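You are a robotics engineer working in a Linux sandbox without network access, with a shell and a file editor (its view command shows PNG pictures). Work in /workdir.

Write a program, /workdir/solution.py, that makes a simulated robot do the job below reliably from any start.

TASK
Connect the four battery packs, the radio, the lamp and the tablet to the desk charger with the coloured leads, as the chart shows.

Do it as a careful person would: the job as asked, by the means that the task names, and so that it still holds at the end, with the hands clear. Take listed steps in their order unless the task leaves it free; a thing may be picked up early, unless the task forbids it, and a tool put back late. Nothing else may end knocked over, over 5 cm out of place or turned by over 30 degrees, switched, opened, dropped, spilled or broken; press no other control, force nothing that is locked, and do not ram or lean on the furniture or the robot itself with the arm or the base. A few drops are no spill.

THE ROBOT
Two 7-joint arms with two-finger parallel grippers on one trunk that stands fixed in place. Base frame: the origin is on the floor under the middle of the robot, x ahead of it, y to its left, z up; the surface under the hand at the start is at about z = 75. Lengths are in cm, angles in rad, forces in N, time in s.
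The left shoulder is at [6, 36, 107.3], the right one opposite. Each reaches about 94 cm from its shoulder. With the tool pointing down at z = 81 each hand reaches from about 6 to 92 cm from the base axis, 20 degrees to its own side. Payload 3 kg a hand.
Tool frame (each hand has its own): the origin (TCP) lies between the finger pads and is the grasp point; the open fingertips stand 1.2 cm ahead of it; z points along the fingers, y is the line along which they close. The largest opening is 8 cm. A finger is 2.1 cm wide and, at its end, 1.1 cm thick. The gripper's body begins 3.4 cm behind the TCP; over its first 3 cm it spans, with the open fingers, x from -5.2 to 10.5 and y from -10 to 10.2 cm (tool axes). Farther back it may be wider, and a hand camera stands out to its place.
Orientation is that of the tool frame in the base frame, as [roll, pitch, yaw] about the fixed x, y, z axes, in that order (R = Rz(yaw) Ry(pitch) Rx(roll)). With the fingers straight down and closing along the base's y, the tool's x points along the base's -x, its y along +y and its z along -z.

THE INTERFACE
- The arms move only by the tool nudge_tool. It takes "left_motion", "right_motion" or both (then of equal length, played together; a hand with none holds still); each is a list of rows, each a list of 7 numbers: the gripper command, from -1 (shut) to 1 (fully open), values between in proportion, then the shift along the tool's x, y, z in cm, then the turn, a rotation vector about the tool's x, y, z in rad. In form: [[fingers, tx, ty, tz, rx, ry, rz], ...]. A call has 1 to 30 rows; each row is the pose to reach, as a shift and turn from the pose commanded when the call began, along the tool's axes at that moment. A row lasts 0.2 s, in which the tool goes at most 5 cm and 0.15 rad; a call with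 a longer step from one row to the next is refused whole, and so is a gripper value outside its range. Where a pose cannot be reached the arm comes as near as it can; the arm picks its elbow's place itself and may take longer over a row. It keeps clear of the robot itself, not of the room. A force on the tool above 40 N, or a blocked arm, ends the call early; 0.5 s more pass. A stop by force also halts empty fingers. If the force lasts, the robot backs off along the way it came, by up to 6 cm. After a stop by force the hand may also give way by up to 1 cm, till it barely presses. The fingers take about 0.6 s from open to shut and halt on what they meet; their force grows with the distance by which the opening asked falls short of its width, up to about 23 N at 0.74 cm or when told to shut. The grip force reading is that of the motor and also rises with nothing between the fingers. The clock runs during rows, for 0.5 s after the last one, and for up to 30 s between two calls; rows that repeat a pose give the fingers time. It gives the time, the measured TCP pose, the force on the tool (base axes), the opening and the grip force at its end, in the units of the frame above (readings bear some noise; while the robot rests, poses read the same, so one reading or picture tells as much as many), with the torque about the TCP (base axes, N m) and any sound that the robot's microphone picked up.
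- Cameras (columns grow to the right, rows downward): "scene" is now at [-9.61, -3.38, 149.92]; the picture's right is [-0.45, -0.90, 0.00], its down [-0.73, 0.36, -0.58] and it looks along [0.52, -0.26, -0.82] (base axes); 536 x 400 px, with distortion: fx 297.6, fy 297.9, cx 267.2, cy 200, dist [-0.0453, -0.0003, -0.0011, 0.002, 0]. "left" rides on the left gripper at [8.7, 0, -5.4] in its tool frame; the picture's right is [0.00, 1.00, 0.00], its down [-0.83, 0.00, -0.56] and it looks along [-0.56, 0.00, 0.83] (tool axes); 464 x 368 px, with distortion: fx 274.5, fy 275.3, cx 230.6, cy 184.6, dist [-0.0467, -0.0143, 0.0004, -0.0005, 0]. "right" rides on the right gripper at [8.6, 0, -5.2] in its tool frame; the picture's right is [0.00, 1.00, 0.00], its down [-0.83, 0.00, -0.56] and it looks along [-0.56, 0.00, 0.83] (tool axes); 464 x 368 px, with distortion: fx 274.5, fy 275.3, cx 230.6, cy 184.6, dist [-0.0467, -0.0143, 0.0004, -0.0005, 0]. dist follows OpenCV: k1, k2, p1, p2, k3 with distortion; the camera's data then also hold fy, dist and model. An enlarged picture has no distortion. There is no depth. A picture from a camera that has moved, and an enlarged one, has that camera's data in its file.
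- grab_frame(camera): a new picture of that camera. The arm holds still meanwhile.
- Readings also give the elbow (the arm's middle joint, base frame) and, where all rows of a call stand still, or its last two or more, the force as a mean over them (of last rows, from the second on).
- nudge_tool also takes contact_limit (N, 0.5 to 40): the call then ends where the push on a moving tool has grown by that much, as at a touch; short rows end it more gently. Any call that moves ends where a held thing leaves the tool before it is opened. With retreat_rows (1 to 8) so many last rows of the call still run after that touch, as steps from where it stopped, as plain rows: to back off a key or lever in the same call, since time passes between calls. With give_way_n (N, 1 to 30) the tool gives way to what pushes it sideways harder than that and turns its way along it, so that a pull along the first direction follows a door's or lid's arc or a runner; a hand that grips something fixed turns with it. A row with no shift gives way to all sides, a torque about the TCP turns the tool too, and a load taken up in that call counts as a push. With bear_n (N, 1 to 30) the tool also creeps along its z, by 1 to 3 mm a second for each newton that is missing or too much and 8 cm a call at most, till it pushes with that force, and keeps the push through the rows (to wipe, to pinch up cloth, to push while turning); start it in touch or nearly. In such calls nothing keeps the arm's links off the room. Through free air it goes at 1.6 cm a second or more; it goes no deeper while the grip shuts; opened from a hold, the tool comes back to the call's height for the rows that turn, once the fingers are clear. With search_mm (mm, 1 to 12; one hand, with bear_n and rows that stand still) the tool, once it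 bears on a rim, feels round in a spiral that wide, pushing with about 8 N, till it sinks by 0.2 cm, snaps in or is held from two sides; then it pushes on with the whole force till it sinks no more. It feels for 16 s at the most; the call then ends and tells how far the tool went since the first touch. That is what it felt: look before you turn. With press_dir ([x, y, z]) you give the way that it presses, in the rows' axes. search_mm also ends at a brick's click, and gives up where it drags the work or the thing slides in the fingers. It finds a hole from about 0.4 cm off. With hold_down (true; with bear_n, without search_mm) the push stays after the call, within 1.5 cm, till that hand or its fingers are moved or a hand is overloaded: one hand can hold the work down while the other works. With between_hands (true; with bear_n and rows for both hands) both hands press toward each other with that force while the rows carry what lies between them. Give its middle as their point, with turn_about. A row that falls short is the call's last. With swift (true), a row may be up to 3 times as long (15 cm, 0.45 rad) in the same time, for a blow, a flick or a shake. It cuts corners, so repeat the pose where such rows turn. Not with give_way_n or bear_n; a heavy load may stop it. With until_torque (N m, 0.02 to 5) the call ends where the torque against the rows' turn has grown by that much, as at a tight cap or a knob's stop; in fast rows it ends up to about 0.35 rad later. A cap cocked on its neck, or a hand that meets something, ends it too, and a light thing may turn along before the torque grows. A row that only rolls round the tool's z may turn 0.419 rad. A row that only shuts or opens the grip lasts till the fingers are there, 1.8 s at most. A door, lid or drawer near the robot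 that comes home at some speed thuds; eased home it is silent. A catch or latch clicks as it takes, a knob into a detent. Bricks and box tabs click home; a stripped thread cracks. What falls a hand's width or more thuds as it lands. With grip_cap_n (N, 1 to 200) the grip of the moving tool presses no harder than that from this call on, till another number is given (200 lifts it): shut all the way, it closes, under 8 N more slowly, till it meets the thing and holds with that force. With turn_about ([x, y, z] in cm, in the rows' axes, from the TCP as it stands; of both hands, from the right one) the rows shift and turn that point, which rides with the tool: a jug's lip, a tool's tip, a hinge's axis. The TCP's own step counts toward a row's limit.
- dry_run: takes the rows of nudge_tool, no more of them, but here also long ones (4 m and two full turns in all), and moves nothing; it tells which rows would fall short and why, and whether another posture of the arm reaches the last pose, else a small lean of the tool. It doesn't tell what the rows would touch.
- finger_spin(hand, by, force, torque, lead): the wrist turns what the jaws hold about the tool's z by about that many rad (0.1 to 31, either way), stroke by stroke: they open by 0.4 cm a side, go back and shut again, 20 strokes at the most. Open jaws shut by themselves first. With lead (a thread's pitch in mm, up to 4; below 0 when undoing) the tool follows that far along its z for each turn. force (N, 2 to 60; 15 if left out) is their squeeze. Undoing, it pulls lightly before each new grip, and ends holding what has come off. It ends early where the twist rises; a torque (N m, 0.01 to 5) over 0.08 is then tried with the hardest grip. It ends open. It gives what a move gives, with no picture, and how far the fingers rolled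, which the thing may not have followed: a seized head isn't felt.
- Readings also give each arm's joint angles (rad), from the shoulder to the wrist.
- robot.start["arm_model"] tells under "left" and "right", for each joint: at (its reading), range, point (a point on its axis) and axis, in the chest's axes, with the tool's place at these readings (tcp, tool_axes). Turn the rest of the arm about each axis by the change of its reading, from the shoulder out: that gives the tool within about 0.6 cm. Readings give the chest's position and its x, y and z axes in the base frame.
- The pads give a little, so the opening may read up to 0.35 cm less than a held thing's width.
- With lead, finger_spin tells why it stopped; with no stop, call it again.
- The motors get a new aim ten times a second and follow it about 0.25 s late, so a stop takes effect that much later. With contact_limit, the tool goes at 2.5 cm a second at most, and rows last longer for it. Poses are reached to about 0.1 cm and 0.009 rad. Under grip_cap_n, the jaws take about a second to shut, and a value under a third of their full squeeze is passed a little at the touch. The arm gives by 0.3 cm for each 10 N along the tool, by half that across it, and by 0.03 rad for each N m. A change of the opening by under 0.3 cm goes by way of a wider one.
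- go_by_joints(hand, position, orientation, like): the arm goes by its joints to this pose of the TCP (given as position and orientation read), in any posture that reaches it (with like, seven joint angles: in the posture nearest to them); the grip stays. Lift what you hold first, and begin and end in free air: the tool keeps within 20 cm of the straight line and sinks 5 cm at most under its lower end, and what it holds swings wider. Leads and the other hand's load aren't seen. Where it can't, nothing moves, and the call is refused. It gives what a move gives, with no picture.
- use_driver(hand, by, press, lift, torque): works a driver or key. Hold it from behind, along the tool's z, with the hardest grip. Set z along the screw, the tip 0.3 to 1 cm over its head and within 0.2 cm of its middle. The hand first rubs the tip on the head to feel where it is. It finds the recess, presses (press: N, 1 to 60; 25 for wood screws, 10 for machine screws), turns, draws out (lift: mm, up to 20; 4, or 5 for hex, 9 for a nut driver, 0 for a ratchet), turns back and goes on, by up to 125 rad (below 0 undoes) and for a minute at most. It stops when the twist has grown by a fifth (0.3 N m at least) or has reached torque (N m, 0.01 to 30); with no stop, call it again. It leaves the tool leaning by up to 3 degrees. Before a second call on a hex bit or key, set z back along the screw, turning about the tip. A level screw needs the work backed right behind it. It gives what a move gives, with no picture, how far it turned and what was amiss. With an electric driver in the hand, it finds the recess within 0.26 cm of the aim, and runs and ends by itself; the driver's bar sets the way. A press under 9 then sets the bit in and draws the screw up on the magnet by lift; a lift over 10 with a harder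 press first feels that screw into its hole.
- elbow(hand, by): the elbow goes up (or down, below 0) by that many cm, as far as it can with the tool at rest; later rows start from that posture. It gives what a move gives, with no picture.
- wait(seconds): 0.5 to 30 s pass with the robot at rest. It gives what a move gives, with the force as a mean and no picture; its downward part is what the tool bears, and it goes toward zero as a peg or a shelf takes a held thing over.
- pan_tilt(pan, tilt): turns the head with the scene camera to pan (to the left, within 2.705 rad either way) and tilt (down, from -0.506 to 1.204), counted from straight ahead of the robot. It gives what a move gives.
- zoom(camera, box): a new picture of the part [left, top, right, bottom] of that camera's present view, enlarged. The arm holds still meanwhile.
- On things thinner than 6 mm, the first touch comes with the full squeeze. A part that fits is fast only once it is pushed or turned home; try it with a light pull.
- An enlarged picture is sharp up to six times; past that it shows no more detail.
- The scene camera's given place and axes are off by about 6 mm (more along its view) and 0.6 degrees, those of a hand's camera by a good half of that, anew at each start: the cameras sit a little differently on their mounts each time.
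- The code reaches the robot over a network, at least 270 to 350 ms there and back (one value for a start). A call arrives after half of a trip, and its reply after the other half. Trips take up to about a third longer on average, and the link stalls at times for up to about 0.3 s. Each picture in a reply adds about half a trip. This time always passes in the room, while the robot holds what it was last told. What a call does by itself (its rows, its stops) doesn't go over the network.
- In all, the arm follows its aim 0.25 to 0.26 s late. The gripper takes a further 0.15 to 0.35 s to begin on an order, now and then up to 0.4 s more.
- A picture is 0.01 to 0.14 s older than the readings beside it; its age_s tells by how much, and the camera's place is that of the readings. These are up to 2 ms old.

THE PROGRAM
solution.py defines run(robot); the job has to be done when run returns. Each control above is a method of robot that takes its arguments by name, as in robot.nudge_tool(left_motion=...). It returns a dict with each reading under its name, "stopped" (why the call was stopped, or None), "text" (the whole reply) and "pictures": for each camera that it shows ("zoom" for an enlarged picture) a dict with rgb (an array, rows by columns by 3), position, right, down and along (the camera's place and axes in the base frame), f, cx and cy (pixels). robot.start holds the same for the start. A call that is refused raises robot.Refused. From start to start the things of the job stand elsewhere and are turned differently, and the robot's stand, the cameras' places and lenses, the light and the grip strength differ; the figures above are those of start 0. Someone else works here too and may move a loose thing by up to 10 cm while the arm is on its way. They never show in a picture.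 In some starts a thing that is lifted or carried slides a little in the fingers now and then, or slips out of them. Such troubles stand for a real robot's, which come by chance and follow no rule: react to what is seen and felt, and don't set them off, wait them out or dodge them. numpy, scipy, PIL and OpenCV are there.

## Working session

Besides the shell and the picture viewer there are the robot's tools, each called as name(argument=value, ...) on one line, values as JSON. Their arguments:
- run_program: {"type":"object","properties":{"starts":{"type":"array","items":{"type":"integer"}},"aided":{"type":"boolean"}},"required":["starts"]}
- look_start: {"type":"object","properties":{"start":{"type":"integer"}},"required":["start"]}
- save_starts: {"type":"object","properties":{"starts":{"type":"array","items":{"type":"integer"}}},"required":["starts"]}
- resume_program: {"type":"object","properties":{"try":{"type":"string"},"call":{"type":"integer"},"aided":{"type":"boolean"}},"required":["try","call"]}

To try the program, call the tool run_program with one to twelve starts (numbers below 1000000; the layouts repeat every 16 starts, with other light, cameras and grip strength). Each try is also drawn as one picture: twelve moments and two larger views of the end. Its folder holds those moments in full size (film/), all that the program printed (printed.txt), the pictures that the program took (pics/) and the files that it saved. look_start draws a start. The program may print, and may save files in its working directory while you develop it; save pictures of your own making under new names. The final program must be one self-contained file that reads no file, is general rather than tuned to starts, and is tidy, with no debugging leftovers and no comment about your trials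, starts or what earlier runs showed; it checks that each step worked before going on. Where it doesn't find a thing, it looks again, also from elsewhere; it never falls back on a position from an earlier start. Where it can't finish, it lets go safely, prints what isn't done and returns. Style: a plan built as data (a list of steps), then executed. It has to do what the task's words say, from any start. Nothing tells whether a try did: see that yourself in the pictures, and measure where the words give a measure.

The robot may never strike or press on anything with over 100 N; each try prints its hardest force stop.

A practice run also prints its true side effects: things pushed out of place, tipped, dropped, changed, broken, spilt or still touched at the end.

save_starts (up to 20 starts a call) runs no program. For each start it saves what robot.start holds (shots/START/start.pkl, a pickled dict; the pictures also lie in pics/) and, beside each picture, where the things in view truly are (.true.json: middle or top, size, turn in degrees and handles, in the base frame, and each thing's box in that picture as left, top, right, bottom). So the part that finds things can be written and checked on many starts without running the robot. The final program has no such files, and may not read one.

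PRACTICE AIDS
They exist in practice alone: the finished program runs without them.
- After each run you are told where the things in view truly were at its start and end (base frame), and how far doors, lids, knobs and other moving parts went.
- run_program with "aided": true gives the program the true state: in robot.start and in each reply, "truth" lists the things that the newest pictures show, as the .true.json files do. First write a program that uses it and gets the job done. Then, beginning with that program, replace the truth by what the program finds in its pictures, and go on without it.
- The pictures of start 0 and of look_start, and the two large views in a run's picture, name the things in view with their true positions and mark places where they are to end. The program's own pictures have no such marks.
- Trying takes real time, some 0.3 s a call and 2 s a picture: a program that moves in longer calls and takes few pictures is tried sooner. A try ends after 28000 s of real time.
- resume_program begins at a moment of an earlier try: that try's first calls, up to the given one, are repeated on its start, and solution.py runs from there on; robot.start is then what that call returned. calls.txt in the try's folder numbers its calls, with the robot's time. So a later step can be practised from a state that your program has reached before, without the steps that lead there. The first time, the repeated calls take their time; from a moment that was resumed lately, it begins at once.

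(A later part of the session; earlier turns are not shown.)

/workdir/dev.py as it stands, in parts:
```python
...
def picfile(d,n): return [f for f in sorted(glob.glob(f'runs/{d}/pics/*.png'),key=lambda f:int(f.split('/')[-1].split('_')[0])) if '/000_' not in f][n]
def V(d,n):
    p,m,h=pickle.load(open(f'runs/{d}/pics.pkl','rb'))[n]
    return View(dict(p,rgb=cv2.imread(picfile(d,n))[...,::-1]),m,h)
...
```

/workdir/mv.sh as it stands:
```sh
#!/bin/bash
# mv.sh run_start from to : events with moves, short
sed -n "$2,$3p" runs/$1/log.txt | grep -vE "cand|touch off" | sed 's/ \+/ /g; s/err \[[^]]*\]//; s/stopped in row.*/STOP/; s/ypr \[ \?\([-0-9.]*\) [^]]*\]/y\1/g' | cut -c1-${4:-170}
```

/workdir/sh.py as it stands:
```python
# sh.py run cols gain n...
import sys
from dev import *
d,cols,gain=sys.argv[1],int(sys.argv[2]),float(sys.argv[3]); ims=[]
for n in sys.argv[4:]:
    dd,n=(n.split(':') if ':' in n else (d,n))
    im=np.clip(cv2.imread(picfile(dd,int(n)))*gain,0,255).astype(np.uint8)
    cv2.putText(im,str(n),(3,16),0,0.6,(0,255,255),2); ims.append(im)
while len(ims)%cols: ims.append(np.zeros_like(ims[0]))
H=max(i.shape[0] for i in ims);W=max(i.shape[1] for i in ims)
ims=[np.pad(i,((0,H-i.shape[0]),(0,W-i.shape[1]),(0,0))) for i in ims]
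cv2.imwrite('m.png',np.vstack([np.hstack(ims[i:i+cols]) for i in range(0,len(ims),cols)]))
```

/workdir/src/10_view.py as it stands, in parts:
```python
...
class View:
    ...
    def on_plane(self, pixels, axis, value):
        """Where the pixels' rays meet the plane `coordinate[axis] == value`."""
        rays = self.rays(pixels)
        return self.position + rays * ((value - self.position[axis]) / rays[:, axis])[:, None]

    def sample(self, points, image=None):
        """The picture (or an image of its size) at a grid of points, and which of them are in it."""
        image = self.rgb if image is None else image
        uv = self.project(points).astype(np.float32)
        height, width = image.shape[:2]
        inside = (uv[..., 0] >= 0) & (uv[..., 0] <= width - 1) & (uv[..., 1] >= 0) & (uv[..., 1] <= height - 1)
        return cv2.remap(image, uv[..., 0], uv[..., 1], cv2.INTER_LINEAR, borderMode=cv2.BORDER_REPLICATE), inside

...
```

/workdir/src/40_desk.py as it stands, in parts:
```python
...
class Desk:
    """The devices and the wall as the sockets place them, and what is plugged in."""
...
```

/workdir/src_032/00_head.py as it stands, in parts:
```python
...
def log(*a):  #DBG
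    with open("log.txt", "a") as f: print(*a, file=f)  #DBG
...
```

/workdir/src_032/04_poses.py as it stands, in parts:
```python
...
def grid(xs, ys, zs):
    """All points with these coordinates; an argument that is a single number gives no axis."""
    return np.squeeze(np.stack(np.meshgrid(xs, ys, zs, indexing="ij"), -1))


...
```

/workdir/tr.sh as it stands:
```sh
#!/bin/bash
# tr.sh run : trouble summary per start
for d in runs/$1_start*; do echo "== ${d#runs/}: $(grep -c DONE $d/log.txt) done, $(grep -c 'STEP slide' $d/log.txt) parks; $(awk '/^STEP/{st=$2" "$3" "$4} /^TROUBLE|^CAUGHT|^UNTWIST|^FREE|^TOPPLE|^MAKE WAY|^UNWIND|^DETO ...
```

```bash
cd /workdir && ./tr.sh 034 260 && grep -nE "ASKEW|^OUT" runs/034_start*/log.txt | grep -v "{'tablet" | sed 's/ \+/ /g; s/runs.034_start//; s/.log.txt//' | cut -c1-190
```

```text
== 034_start247: 14 done, 8 parks; 
   502 deliver pack 2: MAKE WAY pack 4 2.3; 
   511 slide_back pack 4: its plug is entangled with; 
   627 deliver port 2: MAKE WAY port 3 2.6; 
   647 slide_back port 3: FREE; 
== 034_start249: 13 done, 11 parks; 
   848 deliver lamp orange: its plug is entangled with; plug needs a better grip; 
   1007 deliver port A: MAKE WAY port C 6.3; 
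   1016 slide_back port C: its plug is entangled with; 
   1075 deliver port B: its plug is entangled with; MAKE WAY tablet 10.6; 
   1168 slide_back tablet green: plug lies out of hand's re; 
   1295 deliver radio purple: GAVE UP Step(action=<funct; GAVE UP Step(action=<funct; GAVE UP Step(action=<funct; GAVE UP Step(action=<funct; GAVE UP Step(action=<funct; GAVE UP Step(action=<funct; GAVE UP Step(action=<funct; 
== 034_start250: 14 done, 5 parks; 
   220 slide_back pack 2: arm can't get there clear ; 
   1198 deliver port 1: GAVE UP Step(action=<funct; 
   1275 deliver pack 2: GAVE UP Step(action=<funct; 
   1419 deliver port 1: GAVE UP Step(action=<funct; 
   1505 deliver pack 2: GAVE UP Step(action=<funct; 
   1595 deliver port 1: plug needs a better grip; 
== 034_start251: 14 done, 6 parks; 
   504 deliver port 1: MAKE WAY port 3 1.8; 
   931 deliver port 4: FREE; 
== 034_start252: 14 done, 5 parks; 
   339 slide_back port C: MAKE WAY pack 3 1.8; 
   368 slide_back pack 3: arm can't get there clear ; 
   599 deliver port 4: arm can't get there clear ; its plug is entangled with; 
   726 deliver pack 3: its plug is entangled with; in drag fingers don't hold; its plug is entangled with; 
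   1305 deliver tablet green: plug needs a better grip; 
== 034_start253: 14 done, 12 parks; 
   477 slide_back port C: MAKE WAY pack 1 1.9; 
   737 deliver pack 2: MAKE WAY pack 4 4.1; 
   746 slide_back pack 4: its plug is entangled with; 
   857 deliver port 2: MAKE WAY pack 3 1.6; 
   864 slide_back pack 3: its plug is entangled with; 
   1167 deliver lamp orange: plug lies out of hand's re; 
   1254 deliver port A: its plug is entangled with; 
== 034_start254: 14 done, 12 parks; 
   464 slide_back pack 1: MAKE WAY port 2 3.9; 
   550 deliver pack 3: MAKE WAY port 2 4.4; 
   686 deliver pack 2: its plug is entangled with; MAKE WAY port 2 4.8; 
   792 slide_back port 2: its plug is entangled with; its plug is entangled with; FREE; 
   1017 deliver port 2: fingers don't hold it alon; 
== 034_start255: 14 done, 8 parks; 
   626 deliver pack 4: its plug is entangled with; 
   930 deliver lamp orange: MAKE WAY port C 6.3; 
   949 slide_back port C: FREE; MAKE WAY tablet 1.5; 
   982 slide_back tablet green: FREE; 
   1082 deliver port C: its plug is entangled with; 
== 034_start256: 14 done, 8 parks; 
   428 slide_back pack 3: MAKE WAY pack 4 2.0; 
   694 deliver tablet green: MAKE WAY port 3 1.7; 
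== 034_start257: 15 done, 12 parks; 
   410 slide_back port 3: MAKE WAY pack 4 8.5; 
   504 deliver port 1: MAKE WAY pack 4 3.9; 
   865 deliver pack 3: fingers don't hold it alon; its plug is entangled with; in drag fingers don't hold; CAUGHT; lead or hand caught on som; POP; its plug is entangled with; OUT port 1; 
   1149 slide_back tablet green: its plug is entangled with; 
   1235 slide_back port 1: CAUGHT; lead or hand caught on som; in drag its cable is out o; CAUGHT; lead or hand caught on som; 
   1525 deliver port C: plug needs a better grip; FREE; 
== 034_start269: 14 done, 10 parks; 
   465 slide_back port C: MAKE WAY pack 1 1.7; 
   719 deliver pack 2: MAKE WAY pack 4 4.7; 
   728 slide_back pack 4: its plug is entangled with; 
   945 deliver pack 3: its plug is entangled with; 
   1121 deliver lamp orange: plug lies out of hand's re; 
== 034_start270: 14 done, 10 parks; 
   459 slide_back pack 1: MAKE WAY port 2 3.9; 
   551 deliver pack 3: MAKE WAY port 2 4.6; 
   699 deliver pack 2: its plug is entangled with; in drag its cable is out o; its plug is entangled with; in drag fingers don't hold; CAUGHT; lead or hand caught on som; in drag its cable is out o; MAKE WAY port 2 4.5; 
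   859 slide_back port 2: FREE; 
247:1176:ASKEW {'port C': green flat [ 61.32 -18.03 78.57] ypr [ 0.11 -0. -0. ] m0.83}
257:1098:OUT port 1
```

```bash
cd /workdir && ./mv.sh 034_start249 1075 1345 150 | grep -vE "grasp [a-z]+ cable|swing| reach | settle " | sed 's/F \[.*q \[[^]]*\]//' | cut -c1-150
```

```text
TROUBLE its plug is entangled with another lead
 PIC 85 look
 drag 0.0 11 [ 35.84 -57.94 76.27] -> [ 34.44 -39.01 74.97] -0.89 2.5
 1174s close_on [ 35.65 -57.94 77.6 ] [ 0.32 -0. -0. ]   
 1181s close_on [ 35.9 -57.98 76.25] [0.32 0. 0. ]   
 1190s drag_out [ 34.54 -39.1 77.49] [-0.88 0. 0. ]   
 1192s drag_out [ 34.56 -39.11 76.72] [-0.88 0. 0. ]   
 1194s let_go [ 34.55 -39.11 76.72] [-0.89 0. 0. ]   
 1196s let_go [ 34.51 -39.01 78.87] [-0.89 0. -0. ]   
STEP deliver port B purple misses 1
 1198s look_down [ 34.57 -39.1 83.05] [-0.89 0. 0. ]   
 PIC 86 look
 found {'port B': purple flat [ 41.36 -49.35 75.44] y-1.03 m0.95, 'radio': purple small [ 42.12 -54.89 75.42] y-0.77 m0.96}
 grasp purple flat [ 41.36 -49.35 75.44] y-1.03 m0.95 ([0.0, 0.35, 0.0, 1.85, 0.0, 1.2, 0.0], 1.69)
 PIC 87 look
 second look purple flat [ 41.38 -49.34 75.44] y-1.02 m0.94 purple flat [ 41.38 -49.34 75.42] y-1.02 m0.93
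 grasp purple flat [ 41.38 -49.34 75.44] y-1.02 m0.94 ([0.0, 0.35, 0.0, 1.85, 0.0, 1.2, 0.0], 1.69)
 1220s close_on [ 40.39 -47.77 78.04] [-1.02 0. 0.35]   
 1227s close_on [ 40.33 -47.72 76.68] [-1.02 0. 0.35]   
 1229s pick [ 40.34 -47.6 78.3 ] [-1.02 0. 0.35]   
 grasp purple small [ 41.9 -55.06 75.42] y-1.01 m0.00 ([0.3, 0.48, 0.0, 1.85, 0.0, 1.2, 0.0], 0.91)
 PIC 88 look
 held purple flat [ 49.59 -34.79 81.06] y0. m0.00 -> purple flat [ 49.57 -34.79 81.02] y-0. m0.93 by [ 0.01 0. -0.04]
 patch 0.79 lean 0
 1247s push_in [ 57.3 -35.08 79.48] [0. 0. 0.49]   
 1252s push_in [ 59.31 -34.95 79.54] [-0. 0. 0.48]   STOP
 pushed ['snap'] [-0.05 -0. -0.05]
DONE port B
 1255s let_go [ 59.38 -34.86 79.56] [-0. -0. 0.49]   
 1257s let_go [ 58.24 -34.74 81.57] [-0. -0. 0.49]   
 1258s look_down [ 58.41 -34.85 82.94] [ 0. -0. 0.49]   
 PIC 89 look
 found {'port C': green flat [ 39.41 -32.47 75.39] y1.18 m0.88, 'tablet': green small [ 54. -31.08 75.4 ] y1.21 m0.90}
MAKE WAY tablet 10.6
STEP slide_back tablet green misses 0
 PIC 90 look
 found {'tablet': green small [ 54. -31.11 75.42] y1.15 m0.96}
 grasp green small [ 54. -31.11 75.42] y1.15 m0.96 None
 grasp green small [ 54. -31.11 75.42] y1.15 m0.96 None
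 grasp green small [ 54. -31.11 75.42] y1.15 m0.96 None
 grasp green small [ 54. -31.11 75.42] y1.15 m0.96 None
TROUBLE the plug lies out of the hand's reach
 PIC 91 look
 drag 1.5 10 [ 49.72 -41.21 76.27] -> [ 32.44 -61.01 74.97] 0.94 3.6
 1280s close_on [ 49.72 -41.09 77.56] [1.24 0.01 0.01]   
 1287s close_on [ 49.68 -41.22 76.2 ] [ 1.24 -0. 0.01]   
 1299s drag_out [ 32.32 -61.01 77.46] [ 0.94 -0. 0. ]   
 1300s drag_out [ 32.34 -60.94 76.58] [ 0.94 -0. 0. ]   
 1303s let_go [ 32.33 -60.94 76.58] [ 0.94 -0. 0. ]   
 1304s let_go [ 32.33 -61.04 78.76] [ 0.94 -0. 0. ]   
STEP slide_back tablet green misses 1
 1306s look_down [ 32.46 -61.01 82.87] [ 0.94 -0. 0. ]   
 PIC 92 look
 found {'port C': green flat [ 37.48 -43.36 75.4 ] y0.74 m0.95, 'tablet': green small [ 39.52 -51.86 75.42] y1.01 m0.96}
 grasp green small [ 39.52 -51.86 75.42] y1.01 m0.96 ([0.0, 0.2, 0.0, 1.85, 0.0, 1.2, 0.0], 1.79)
 PIC 93 look
 second look green small [ 39.52 -51.86 75.39] y1.01 m0.93 green small [ 39.52 -51.86 75.38] y1.01 m0.94
 grasp green small [ 39.52 -51.86 75.39] y1.01 m0.93 ([0.0, 0.2, 0.0, 1.85, 0.0, 1.2, 0.0], 1.79)
 1322s close_on [ 38.67 -53.39 77.95] [1.01 0. 0.2 ]   
 1328s close_on [ 38.4 -53.41 76.4 ] [ 1. -0. 0.2]   
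 1330s pick [ 38.45 -53.46 78.18] [ 1. -0. 0.2]   
 spot [ 38.94 -49.51 74.97] from [ 38.9 -52.83 75.44]
 1338s lower [ 38.24 -49.5 76.46] [ 0.01 -0. 0.21]   STOP
 1341s let_go [ 38.24 -49.5 76.47] [ 0.01 -0. 0.21]   
 1342s let_go [ 38.16 -49.46 78.71] [ 0.01 -0. 0.21]   
STEP deliver radio purple misses 0
 1344s look_down [ 38.26 -49.49 82.96] [ 0.01 -0. 0.21]   
 PIC 94 look
 found {}
 PIC 95 look
 PIC 96 look
 PIC 97 look
 found {}
 PIC 98 look
 PIC 99 look
 PIC 100 look
 PIC 101 look
 PIC 102 look
 PIC 103 look
 PIC 104 look
 PIC 105 look
 found {}
GAVE UP Step(action=<function Worker.plug_in at 0x7fa53eaa05e0>, socket='radio') its plug wasn't found
STEP deliver port C green misses 0
 PIC 106 look
 found {'port C': green flat [ 37.42 -44. 75.42] y0.37 m0.96, 'tablet': green small [ 40.16 -49.28 75.41] y0.18 m0.95}
 grasp green flat [ 37.42 -44. 75.42] y0.37 m0.96 ([0.0, 0.35, -0.08, 1.85, 0.0, 1.2, -0.3], 1.4)
 PIC 107 look
 second look green flat [ 37.42 -44. 75.41] y0.36 m0.93 green flat [ 37.42 -44.01 75.39] y0.36 m0.93
 grasp green flat [ 37.42 -44. 75.41] y0.36 m0.93 ([0.0, 0.35, -0.08, 1.85, 0.0, 1.2, -0.3], 1.4)
 1410s close_on [ 35.84 -45.06 78.07] [ 0.36 -0.08 0.35]   
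 1417s close_on [ 35.93 -45.02 76.75] [ 0.37 -0.08 0.35]   
 1419s close_on [ 35.93 -45.02 76.79] [ 0.37 -0.08 0.35]   
 1421s pick [ 35.9 -45.13 78.51] [ 0.37 -0.08 0.35]   
 grasp green small [ 40.18 -49.41 75.41] y0.07 m0.00 ([0.0, 0.55, 0.0, 2.05, 0.0, 1.2, 0.0], 1.48)
 PIC 108 look
 held green flat [ 49.3 -37.81 80.98] y0. m0.00 -> green flat [ 49.28 -37.8 80.95] y0. m0.97 by [-0. 0. -0.03]
 patch 0.42 lean 0
 1438s push_in [ 57.87 -37.82 79.95] [ 0.01 -0. 0.41]   
 1444s push_in [ 59.65 -37.88 79.84] [ 0. -0.01 0.39]   STOP
 pushed ['snap'] [ 0.01 -0.01 -0.09]
DONE port C
 1446s let_go [ 59.64 -37.88 79.83] [0. 0. 0.4]   
 1447s let_go [ 58.76 -37.88 81.93] [0. 0. 0.4]   
STEP deliver tablet green misses 0
 1448s look_down [ 58.77 -37.9 83.05] [0. 0. 0.4]   
 PIC 109 look
 found {'tablet': green small [ 45.54 -55.49 75.4 ] y-0.75 m0.95}
 PIC 110 look
```

```bash
cd /workdir && python sh.py 034_start249 3 1.3 89 91 92 94 95 96 && ls runs/034_start249/ runs/034_start249/film
```

```text
runs/034_start249/:
calls.txt
desk.pkl
film
film.png
log.txt
pics
pics.pkl
printed.txt
solution.py
tint.pkl

runs/034_start249/film:
00_0s.png
01_55s.png
02_129s.png
03_236s.png
04_367s.png
05_586s.png
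06_852s.png
07_1051s.png
08_1311s.png
09_1703s.png
10_2100s.png
11_2522s.png
```

View /workdir/m.png

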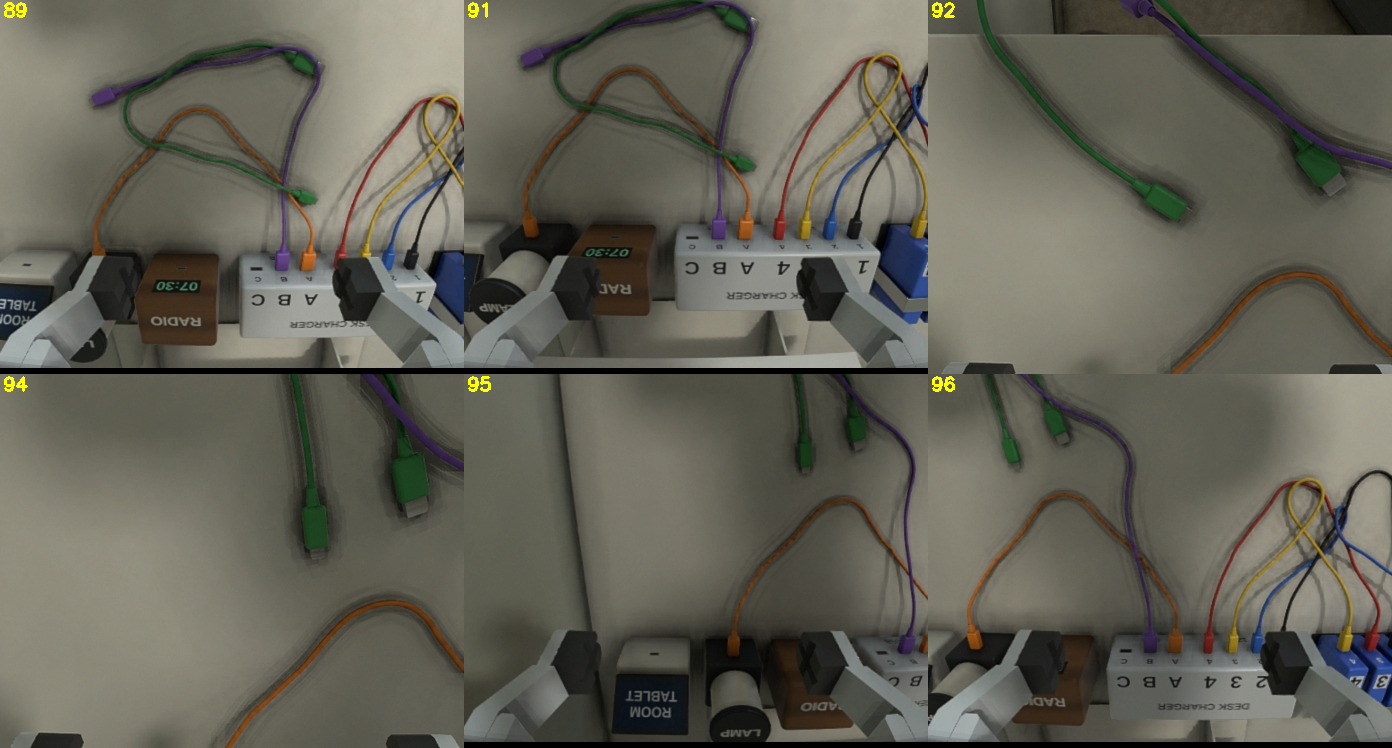

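```bash
cd /workdir && python - <<'EOF'
import cv2,numpy as np
from dev import *
a=cv2.imread('runs/034_start249/film/11_2522s.png'); print(a.shape)
b=cv2.imread('runs/034_start249/film/09_1703s.png')
ims=[cv2.resize(x,(int(x.shape[1]*500/x.shape[0]),500)) for x in (a,)]
ps=[cv2.resize(np.clip(cv2.imread(picfile('034_start249',n))*1.4,0,255).astype(np.uint8),(630,500)) for n in (103,)]
cv2.imwrite('m.png',np.hstack(ims+ps))
v=V('034_start249',92)
print(v.on_plane([[20,35],[440,35]],2,75.0), v.on_plane([[210,8]],2,75.4))
EOF
grep -n "PIC 10[0-5]" -B1 runs/034_start249/log.txt | grep reach | cut -c1-70
```

```text
(400, 640, 3)
[[ 30.062 -64.308  75.   ]
 [ 30.014 -42.132  75.   ]] [[ 28.862 -54.248  75.4  ]]
1266-    1376s reach [ 42.84 -42.56  91.82] [ 0.    0.   -0.25] err [0
1272-    1380s reach [ 42.63 -60.56  91.96] [ 0.    0.   -0.25] err [-
1278-    1387s reach [55.55 -6.86 91.8 ] [-0.   -0.   -0.25] err [-0.1
1280-    1390s reach [ 55.62 -24.73  91.68] [ 0.   -0.   -0.25] err [-
1286-    1394s reach [ 55.78 -42.58  91.89] [-0.   -0.   -0.25] err [0
1292-    1398s reach [ 55.51 -60.42  91.69] [-0.   -0.   -0.25] err [-
```

View /workdir/m.png

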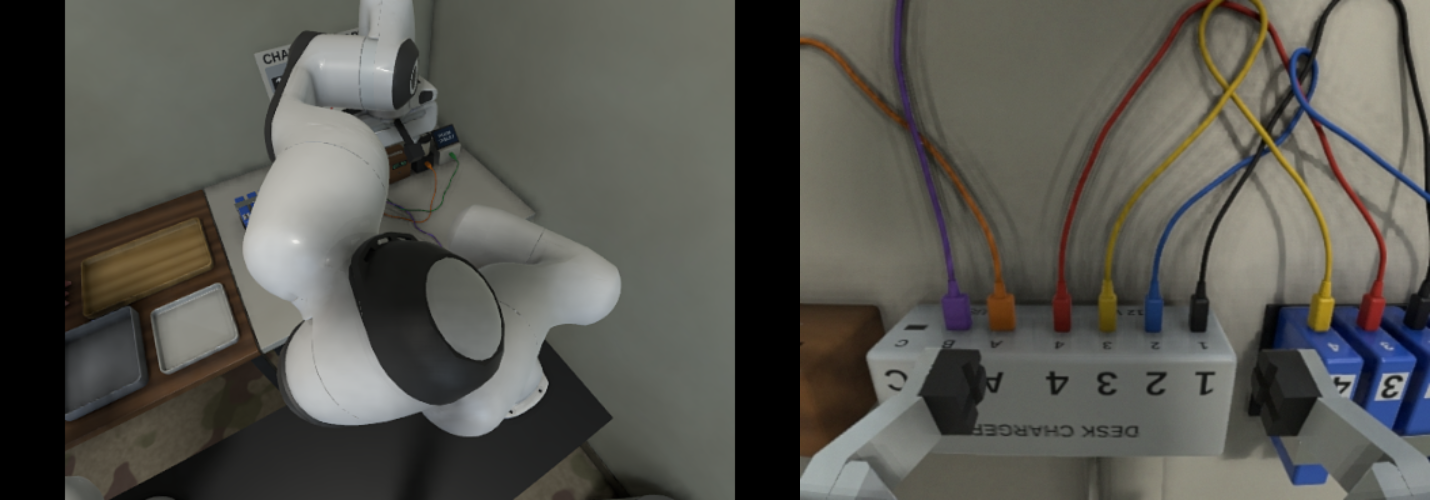

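```bash
cd /workdir && ./mv.sh 034_start250 1 330 150 | grep -E "STEP|found|TROUBLE|PARK|ORDER|lower|spot|TINT" | cut -c1-210 | head -30; echo; grep -nE "black|PIC" runs/034_start250/log.txt | awk -F: '$1>1195 && $1<1260' | sed 's/ \+/ /g' | cut -c1-120 | head -40; grep -n "CHECK.*black" runs/034_start250/log.txt; grep -n -B3 -A8 "DONE port 1" runs/034_start250/log.txt | sed 's/ \+/ /g' | cut -c1-150
```

```text
TINT [116.88 114.84 108.44]
 found {'port 4': red round [53.93 4.45 75.56] y0.39 m0.89, 'pack 3': red round [53.78 -2.3 75.55] y-0.22 m0.88}
 found {'port A': orange flat [ 58.27 -31.3 75.5 ] y0.44 m0.89, 'lamp': orange small [ 60.33 -35.72 75.52] y0.45 m0.86}
 found {'port 3': yellow round [59.44 17.06 75.56] y-0.38 m0.88, 'pack 4': yellow round [61.27 21.48 75.56] y-0.39 m0.87}
 found {'port C': green flat [ 52.23 -19.57 75.46] y-0.27 m0.92, 'tablet': green small [ 50.83 -24.14 75.45] y-0.23 m0.89}
 found {'port 2': blue round [ 59.07 -24.04 75.57] y-0.27 m0.89, 'pack 1': blue round [ 60.34 -19.37 75.58] y-0.25 m0.90}
 found {'port B': purple flat [ 54.85 -45.4 75.49] y0.16 m0.92, 'radio': purple small [ 55.57 -50.13 75.49] y0.16 m0.91}
 found {'port 1': black round [54.54 12.71 75.55] y0.6 m0.89, 'pack 2': black round [56.86 7.83 75.62] y0.58 m0.86}
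ORDER ('red', 'yellow', 'black', 'blue', 'orange', 'purple', 'green') 19.5 {('red', 'black'): 1.7, ('yellow', 'black'): 0.7, ('black', 'purple'): 3.0,
PARK [('tablet', 'green', 10.0), ('port C', 'green', 12.4), ('port 1', 'black', 6.7), ('pack 2', 'black', 13.5)]
STEP slide_back tablet green misses 0
 found {'port C': green flat [ 52.25 -19.51 75.45] y-0.25 m0.94, 'tablet': green small [ 50.85 -24.16 75.48] y-0.26 m0.96}
 spot [ 38.46 -24.06 75.04] from [ 49.74 -23.86 75.48]
 134s lower [ 37.84 -24.02 76.76] [ 0.01 -0. -0. ]  F [0.9, -0.6, 1.9] w 1.22 q [1.8, 0.7, -1.1, 2.7, 1.5, 0.6, -0.7] STOP
STEP slide_back port C green misses 0
 found {'port C': green flat [ 52.17 -19.53 75.48] y-0.24 m0.97}
 spot [ 45.96 -12.06 75.04] from [ 51.05 -19.25 75.48]
 166s lower [ 45.25 -12.11 76.68] [ 0. 0. -0.]  F [0.1, -0.3, -0.4] w 1.51 q [1.7, 0.8, -1.0, 2.4, 1.3, 0.7, -0.3] STOP
STEP slide_back port 1 black misses 0
 found {'port 1': black round [54.6 12.72 75.63] y0.63 m0.85, 'pack 2': black round [57. 8.05 75.58] y0.56 m0.92}
 spot [41.96 11.94 75.04] from [53.63 12.01 75.65]
 202s lower [41.26 11.95 76.59] [-0. -0. 0.21]  F [1.0, -0.2, 0.8] w 1.05 q [1.9, 1.0, -0.9, 2.0, 1.1, 0.6, 0.3] 
STEP slide_back pack 2 black misses 0
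 found {'pack 2': black round [57. 8. 75.64] y0.57 m0.85}
 spot [40.46 7.44 75.04] from [56. 7.35 75.65]
TROUBLE the arm can't get there clear of the wall and of itself
 261s lower [52.81 14.5 77.19] [-0. -0. 0.45]  F [0.8, 0.5, 0.2] w 0.99 q [0.9, 0.8, -0.1, 1.8, -0.8, 0.4, 1.6] STOP
STEP slide_back pack 2 black misses 0
 found {'port 1': black round [43.59 17.36 75.56] y-2.22 m0.74, 'pack 2': black round [55.1 14.86 75.62] y-0.03 m0.85}
 spot [42.46 13.44 75.04] from [53.9 14.89 75.63]

1196: cand 0.95 [black round [ 28.21 -33.94 75.7 ] ypr [1.75 0.06 0.12] m0.65]
1197: found {'pack 2': black round [ 28.74 -39.48 75.65] ypr [-1.6 -0.02 -0.02] m0.68}
1199:STEP deliver pack 2 black misses 0
1204: PIC 102 look
1205: cand 0.8 [black round [ 27.92 -40.9 75.64] ypr [ 2.01 -0. 0.1 ] m0.65]
1208: PIC 103 look
1210: PIC 104 look
1211: cand 0.85 [black round [ 60.13 -27.57 75.58] ypr [-1.66 -0. 0. ] m0.60]
1212: cand 0.72 [black round [48.48 2.56 75.56] ypr [ 1.79 0.01 -0.08] m0.42]
1217: PIC 105 look
1218: cand 1.34 [black round [44.35 17.05 75.67] ypr [1.11 0.03 0.18] m0.62]
1219: cand 1.13 [black round [43.03 18.28 75.66] ypr [1.75 0.04 0.09] m0.66]
1220: cand 1.07 [black round [45.25 17.08 75.68] ypr [0.78 0.02 0.15] m0.63]
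1221: cand 1.03 [black round [43.09 14.09 75.65] ypr [-1.74 -0.01 -0.11] m0.65]
1224: PIC 106 look
1225: cand 1.33 [black round [44. 16.92 75.68] ypr [1.18 0.01 0.12] m0.66]
1226: cand 1.14 [black round [29.44 -3.9 75.64] ypr [-1.49 -0.03 0.06] m0.74]
1227: cand 1.13 [black round [45.14 17.06 75.68] ypr [0.82 0. 0.08] m0.67]
1228: cand 1.13 [black round [42.9 18.2 75.66] ypr [1.71 0.04 0.07] m0.68]
1230: PIC 107 look
1231: cand 1.33 [black round [43.73 16.87 75.65] ypr [ 1.28 -0.02 0.11] m0.63]
1232: cand 1.05 [black round [ 29.46 -17.21 75.63] ypr [-1.52 -0.01 0.01] m0.77]
1233: cand 1.03 [black round [45.19 16.83 75.7 ] ypr [ 0.71 -0.07 -0.11] m0.67]
1234: cand 1.03 [black round [29.43 2. 75.63] ypr [1.6 0.01 0.04] m0.82]
1236: PIC 108 look
1237: cand 1.0 [black round [ 29.45 -11.72 75.63] ypr [ 1.58 -0.01 0.03] m0.80]
1238: cand 0.98 [black round [ 29.49 -30.69 75.61] ypr [-1.53 -0. -0.03] m0.77]
1239: cand 0.92 [black round [ 29.42 -23.41 75.64] ypr [-1.63 0.05 -0.03] m0.80]
1240: cand 0.86 [black round [ 29.47 -17.61 75.65] ypr [-1.61 0.02 -0.04] m0.80]
1242: PIC 109 look
1243: cand 1.17 [black round [ 29.38 -25.49 75.64] ypr [ 1.59 -0.03 -0. ] m0.79]
1244: cand 0.99 [black round [ 29.43 -36.73 75.63] ypr [-1.62 0.01 -0.04] m0.81]
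1245: cand 0.96 [black round [ 51.85 -54.37 75.56] ypr [-0.02 -0. -0.07] m0.64]
1246: cand 0.86 [black round [ 29.45 -29.33 75.65] ypr [-1.59 0.06 -0.02] m0.79]
1248: PIC 110 look
1249: cand 1.24 [black round [44.37 17.29 75.7 ] ypr [ 1.1 0.05 -0.17] m0.61]
1250: cand 1.09 [black round [44.85 15.32 75.67] ypr [-1.07 0.03 0.14] m0.64]
1251: cand 1.05 [black round [42.76 14.57 75.66] ypr [-2.44 0.04 0.08] m0.62]
1252: cand 0.98 [black round [43.5 18.08 75.64] ypr [ 1.67 0.03 -0.03] m0.63]
1254: PIC 111 look
1713:CHECK black round [61.64 15.49 78.63] ypr [ 0.02 -0.    0.01] m0.68 iou 0.89 [ 0.19  0.11 -0.  ]
1718:CHECK black round [61.4   0.64 78.64] ypr [ 0.02 -0.   -0.01] m0.74 iou 0.84 [-0.06  0.06 -0.01]
1637- 1635s settle [57.71 0.5 79.69] [ 0.01 -0. 0.47] err [-0.06 -0.06 0.02] F [0.2, -0.2, 0.6] w 1.41 q [-1.4, -1.2, 2.1, 2.0, 1.4, 0.5, -0.1] 
1638- 1640s push_in [59.58 0.54 79.47] [0.01 0. 0.46] err [-0.89 -0.02 -0.2 ] F [0.1, 0.5, -2.7] w 1.41 q [-1.5, -1.2, 2.1, 1.9, 1.4, 0.5, -0.1] stopp
1639- pushed ['snap'] [ 0. -0.01 -0.27]
1640:DONE port 1
1641- 1641s let_go [59.58 0.53 79.5 ] [ 0.01 -0.01 0.46] err [ 0. -0.01 0.03] F [-2.0, -0.5, -6.0] w 1.41 q [-1.5, -1.2, 2.1, 1.9, 1.4, 0.5, -0.1] 
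1642- 1643s let_go [58.65 0.63 81.81] [ 0.01 -0.01 0.47] err [0.04 0.09 0.36] F [-0.2, 1.0, -0.3] w 1.39 q [-1.4, -1.2, 2.1, 2.0, 1.4, 0.5, -0.1] stop
1643-STEP deliver pack 2 black misses 0
1644- 1645s look_down [58.66 0.62 82.97] [ 0.01 -0.01 0.47] err [ 0.01 -0.01 -0.07] F [-0.1, 0.7, -0.2] w 1.39 q [-1.4, -1.1, 2.1, 2.0, 1.4, 0.5, -0.1
1645- 1648s reach [48.44 0.64 83.03] [-0. -0. -0.1] err [-0.02 0.01 -0.01] F [0.6, 0.3, -0.2] w 7.97 q [-1.4, -0.9, 2.0, 2.0, 1.1, 1.1, 0.0] 
1646- swing 1 0.79 [ 35.34 -40.52 91.76]
1647- 1649s reach [48.45 0.65 83.03] [-0. -0. -0.1] err [-0.01 0.02 -0.01] F [-0.1, -0.4, -0.2] w 7.97 q [-1.4, -0.9, 2.0, 2.0, 1.1, 1.1, 0.0] 
1648- 1651s reach [48.46 0.61 83.02] [-0. 0. -0.1] err [-0. -0.02 -0.02] F [-0.7, -1.0, -0.1] w 7.97 q [-1.3, -1.2, 1.9, 2.0, 1.3, 1.2, -0.0] 
```

```bash
cd /workdir && grep -nE "PIC|STEP|DONE|TROUBLE" runs/034_start250/log.txt | awk -F: '$1>1560' | cut -c1-60 | tr '\n' ';' | sed 's/ \+/ /g'; python sh.py 034_start250 3 1.4 105 106 107 108 109 110
```

```text
1569:STEP deliver port 1 black misses 0;1571: PIC 166 look;1579: PIC 167 look;1592: PIC 168 look;1595:TROUBLE the plug needs a better grip;1603:STEP deliver port 1 black misses 0;1607: PIC 169 look;1616: PIC 170 look;1629: PIC 171 look;1640:DONE port 1;1643:STEP deliver pack 2 black misses 0;1650: PIC 172 look;1654: PIC 173 look;1658: PIC 174 look;1661: PIC 175 look;1668: PIC 176 look;1679: PIC 177 look;1690: PIC 178 look;1702:DONE pack 2;1711: PIC 179 look;1717: PIC 180 look;1723: PIC 181 look;1728: PIC 182 look;1732: PIC 183 look;
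```

View /workdir/m.png

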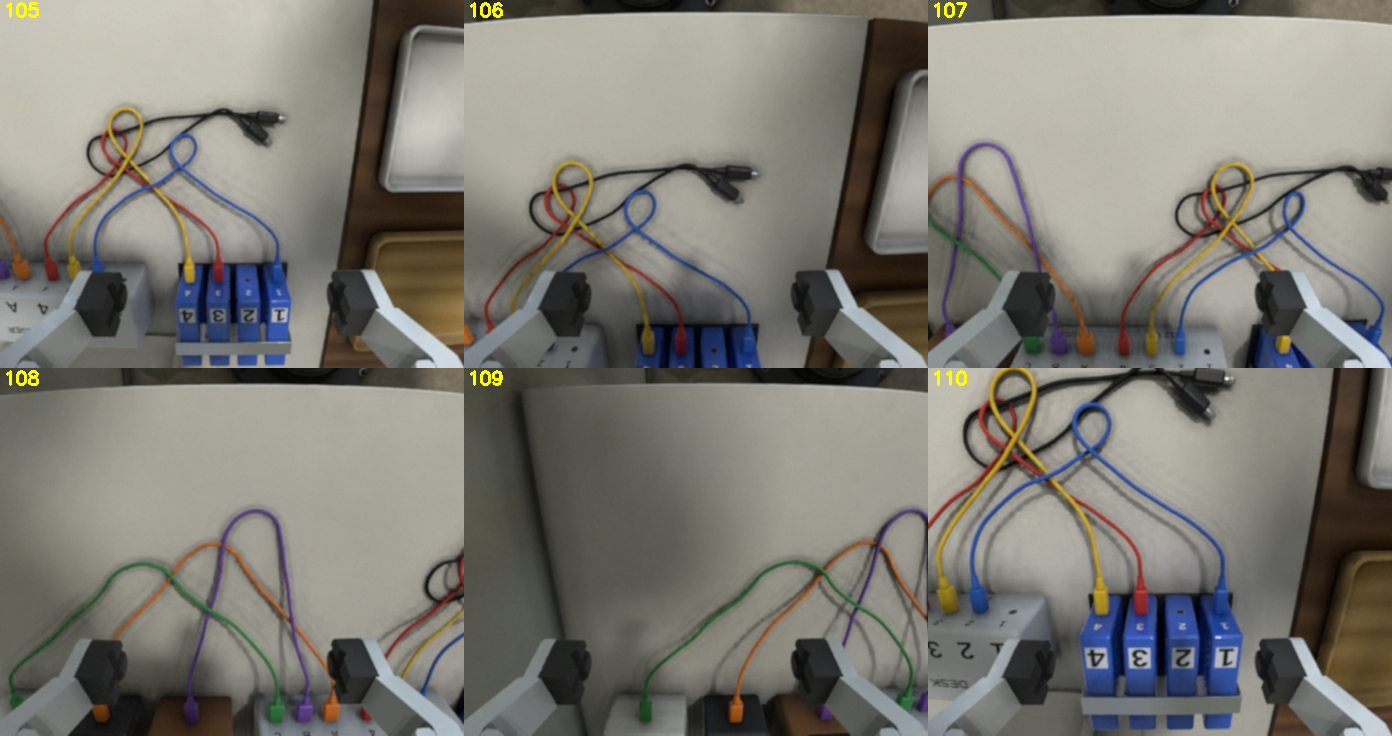

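```bash
cd /workdir && python - <<'EOF'
import re,glob,numpy as np,collections
D=collections.defaultdict(list)
for f in sorted(glob.glob('runs/03[34]_start*/log.txt')):
    for l in open(f):
        m=re.match(r'CHECK (\d )?(\w+) (\w+) \[(.*?)\] ypr \[(.*?)\] m(\S+) iou (\S+) \[(.*?)\]',l)
        if m and float(m[7])>0.72 and m[1] in (None,'1 '):
            y=float(m[5].split()[0]); o=[float(x) for x in m[8].split()]
            D[m[2],m[3]].append((o[0],y,f[5:17],float(m[6])))
for k,v in sorted(D.items()):
    a=np.array([x[0] for x in v]); s=sorted(v)[:3]
    print(k,len(v),np.percentile(a,[0,5,25,50,75,95,100]).round(2),[(x[0],x[2][9:],x[3]) for x in s])
EOF
grep -n "let_go.*w 1\.[34].*stop" runs/03*_start*/log.txt | cut -c1-60; grep -B12 -n "DONE port 2" runs/034_start254/log.txt | grep -E "held|pushed|settle"| sed 's/ \+/ /g' | cut -c1-170;  grep -A2 -n "DONE port 2" runs/034_start254/log.txt | sed 's/ \+/ /g' | cut -c1-250; grep "CHECK blue" runs/034_start254/log.txt
```

```text
('black', 'round') 105 [-0.06  0.09  0.14  0.16  0.18  0.21  0.23] [(-0.06, '250', 0.74), (0.01, '248', 0.41), (0.06, '239', 0.82)]
('blue', 'round') 114 [-0.12  0.03  0.07  0.08  0.1   0.13  0.15] [(-0.12, '254', 0.85), (-0.12, '254', 0.87), (-0.05, '248', 0.46)]
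('green', 'flat') 56 [-0.12 -0.09 -0.05 -0.02 -0.01  0.02  0.02] [(-0.12, '248', 0.83), (-0.11, '248', 0.82), (-0.1, '247', 0.83)]
('green', 'small') 56 [-0.12 -0.08 -0.05 -0.03 -0.01  0.03  0.06] [(-0.12, '247', 0.86), (-0.1, '239', 0.85), (-0.1, '256', 0.85)]
('orange', 'flat') 56 [-0.13 -0.1  -0.07 -0.04 -0.01  0.01  0.02] [(-0.13, '248', 0.85), (-0.12, '248', 0.84), (-0.11, '247', 0.82)]
('orange', 'small') 56 [-0.1  -0.09 -0.05 -0.04 -0.02  0.02  0.04] [(-0.1, '237', 0.86), (-0.1, '247', 0.84), (-0.09, '237', 0.86)]
('purple', 'flat') 57 [-0.12 -0.1  -0.08 -0.05 -0.04 -0.01  0.01] [(-0.12, '251', 0.86), (-0.12, '252', 0.86), (-0.1, '251', 0.84)]
('purple', 'small') 50 [-0.09 -0.07 -0.04 -0.02  0.01  0.04  0.05] [(-0.09, '252', 0.85), (-0.07, '239', 0.82), (-0.07, '237', 0.82)]
('red', 'round') 111 [0.03 0.06 0.09 0.11 0.13 0.15 0.16] [(0.03, '248', 0.45), (0.04, '248', 0.76), (0.05, '247', 0.82)]
('yellow', 'round') 108 [0.03 0.04 0.07 0.09 0.1  0.12 0.14] [(0.03, '254', 0.81), (0.03, '252', 0.77), (0.03, '252', 0.79)]
runs/034_start250/log.txt:1642:    1643s let_go [58.65  0.63
runs/034_start254/log.txt:1055:    1130s let_go [53.82 -7.25
1046- held blue round [44.71 -7.33 81.51] ypr [ 0. 0.5 -0. ] m0.00 -> blue round [44.73 -7.31 81.51] ypr [-0.01 0.51 -0.01] m0.97 by [0.02 0.02 0.01]
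1050- 1121s settle [52.63 -7.41 79.36] [ 0.01 -0.01 0.41] err [-0.05 -0.04 0.01] F [0.5, -0.5, -0.6] w 1.45 q [-1.3, -1.2, 2.0, 2.2, 1.7, 0.6, -0.4] 
1052- pushed ['snap'] [ 0.08 -0.02 -0.11]
1053:DONE port 2
1054- 1127s let_go [54.57 -7.4 79.3 ] [ 0.01 -0.01 0.41] err [0. 0. 0.] F [-1.8, -2.1, -2.2] w 1.45 q [-1.3, -1.2, 2.0, 2.2, 1.7, 0.6, -0.4] 
1055- 1130s let_go [53.82 -7.25 81.43] [ 0.02 -0.01 0.41] err [0.12 0.17 0.11] F [0.1, -0.7, -0.4] w 1.39 q [-1.3, -1.2, 2.0, 2.2, 1.6, 0.6, -0.4] stopped in row 5 (right hand): the held thing left the tool; the commanded pose is now the measured one
CHECK blue round [56.55 13.81 78.6 ] ypr [ 0.01 -0.    0.01] m0.82 iou 0.93 [ 0.07  0.04 -0.  ]
CHECK blue round [56.35 -7.29 78.61] ypr [-0. -0. -0.] m0.87 iou 0.93 [-0.12  0.05 -0.  ]
CHECK blue round [56.57 13.8  78.61] ypr [ 0.01 -0.    0.01] m0.78 iou 0.93 [ 0.09  0.03 -0.  ]
CHECK blue round [56.35 -7.32 78.61] ypr [-0. -0. -0.] m0.85 iou 0.93 [-0.12  0.02 -0.  ]
```

```bash
cd /workdir && cat > t46.py <<'EOF'
from dev import *
for d in sorted(glob.glob('runs/03[34]_start*')):
    d=d[5:]; desk=Desk(pickle.load(open(f'runs/{d}/desk.pkl','rb'))[1]); P=pickle.load(open(f'runs/{d}/pics.pkl','rb'))
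    res=[]
    xs=np.arange(desk.face-42,desk.face-22,0.1)
    for n,(p,m,h) in enumerate(P):
        if n<14 or p['position'][0]>desk.face-18 or len(res)>3: continue
        v=V(d,n); g=grid(xs,p['position'][1]+np.linspace(-4,4,9),desk.top)
        s,seen=v.sample(g); s=np.median(s.mean(-1),1); seen=seen.all(1)
        if seen.sum()<20: continue
        gr=np.gradient(ndimage.gaussian_filter1d(s,1.5))*ndimage.binary_erosion(seen,iterations=4)
        if gr.max()>5: res.append(round(float(xs[gr.argmax()]-desk.face),1))
    print(d,int(d[9:])%16,round(desk.face,1),res)
EOF
python t46.py
```

```text
033_start236 12 56.5 [-31.4]
033_start237 13 76.5 [-31.5, -24.6, -31.5, -31.5]
033_start238 14 56.4 [-31.2, -24.6, -31.5, -31.4]
033_start239 15 66.5 [-22.5, -31.5, -31.5, -31.5]
033_start240 0 56.4 [-23.6, -31.5, -31.2, -31.4]
033_start241 1 56.5 [-31.5, -31.5, -31.5, -31.4]
033_start242 2 71.5 [-23.4, -31.5, -22.9, -31.4]
033_start243 3 61.5 [-25.8, -31.5, -22.7, -31.5]
033_start244 4 71.5 [-31.6, -31.4, -31.6, -31.4]
033_start245 5 61.5 [-22.7, -31.4, -31.5, -31.4]
033_start246 6 61.5 [-31.4, -31.4, -31.6, -31.5]
033_start248 8 71.5 [-31.5, -31.5, -24.9, -31.5]
034_start247 7 61.4 [-23.1, -27.8, -27.3, -31.5]
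034_start249 9 61.4 [-23.7, -31.5, -31.5, -31.4]
034_start250 10 61.5 [-31.4, -31.4, -31.5, -31.4]
034_start251 11 61.4 [-24.3, -31.5, -31.5, -23.2]
034_start252 12 56.5 [-31.5, -31.5, -31.5, -31.2]
034_start253 13 76.5 [-25.3, -31.5, -31.5, -31.5]
034_start254 14 56.5 [-31.5, -31.5, -31.5, -31.5]
034_start255 15 66.5 [-31.5, -31.5, -31.5, -31.4]
034_start256 0 56.5 [-22.8, -31.5, -31.5]
034_start257 1 56.5 [-31.5, -31.5, -31.5, -31.5]
034_start269 13 76.4 [-25.0, -31.5, -31.5, -31.2]
034_start270 14 56.4 [-31.5, -31.5, -31.5, -31.5]
```

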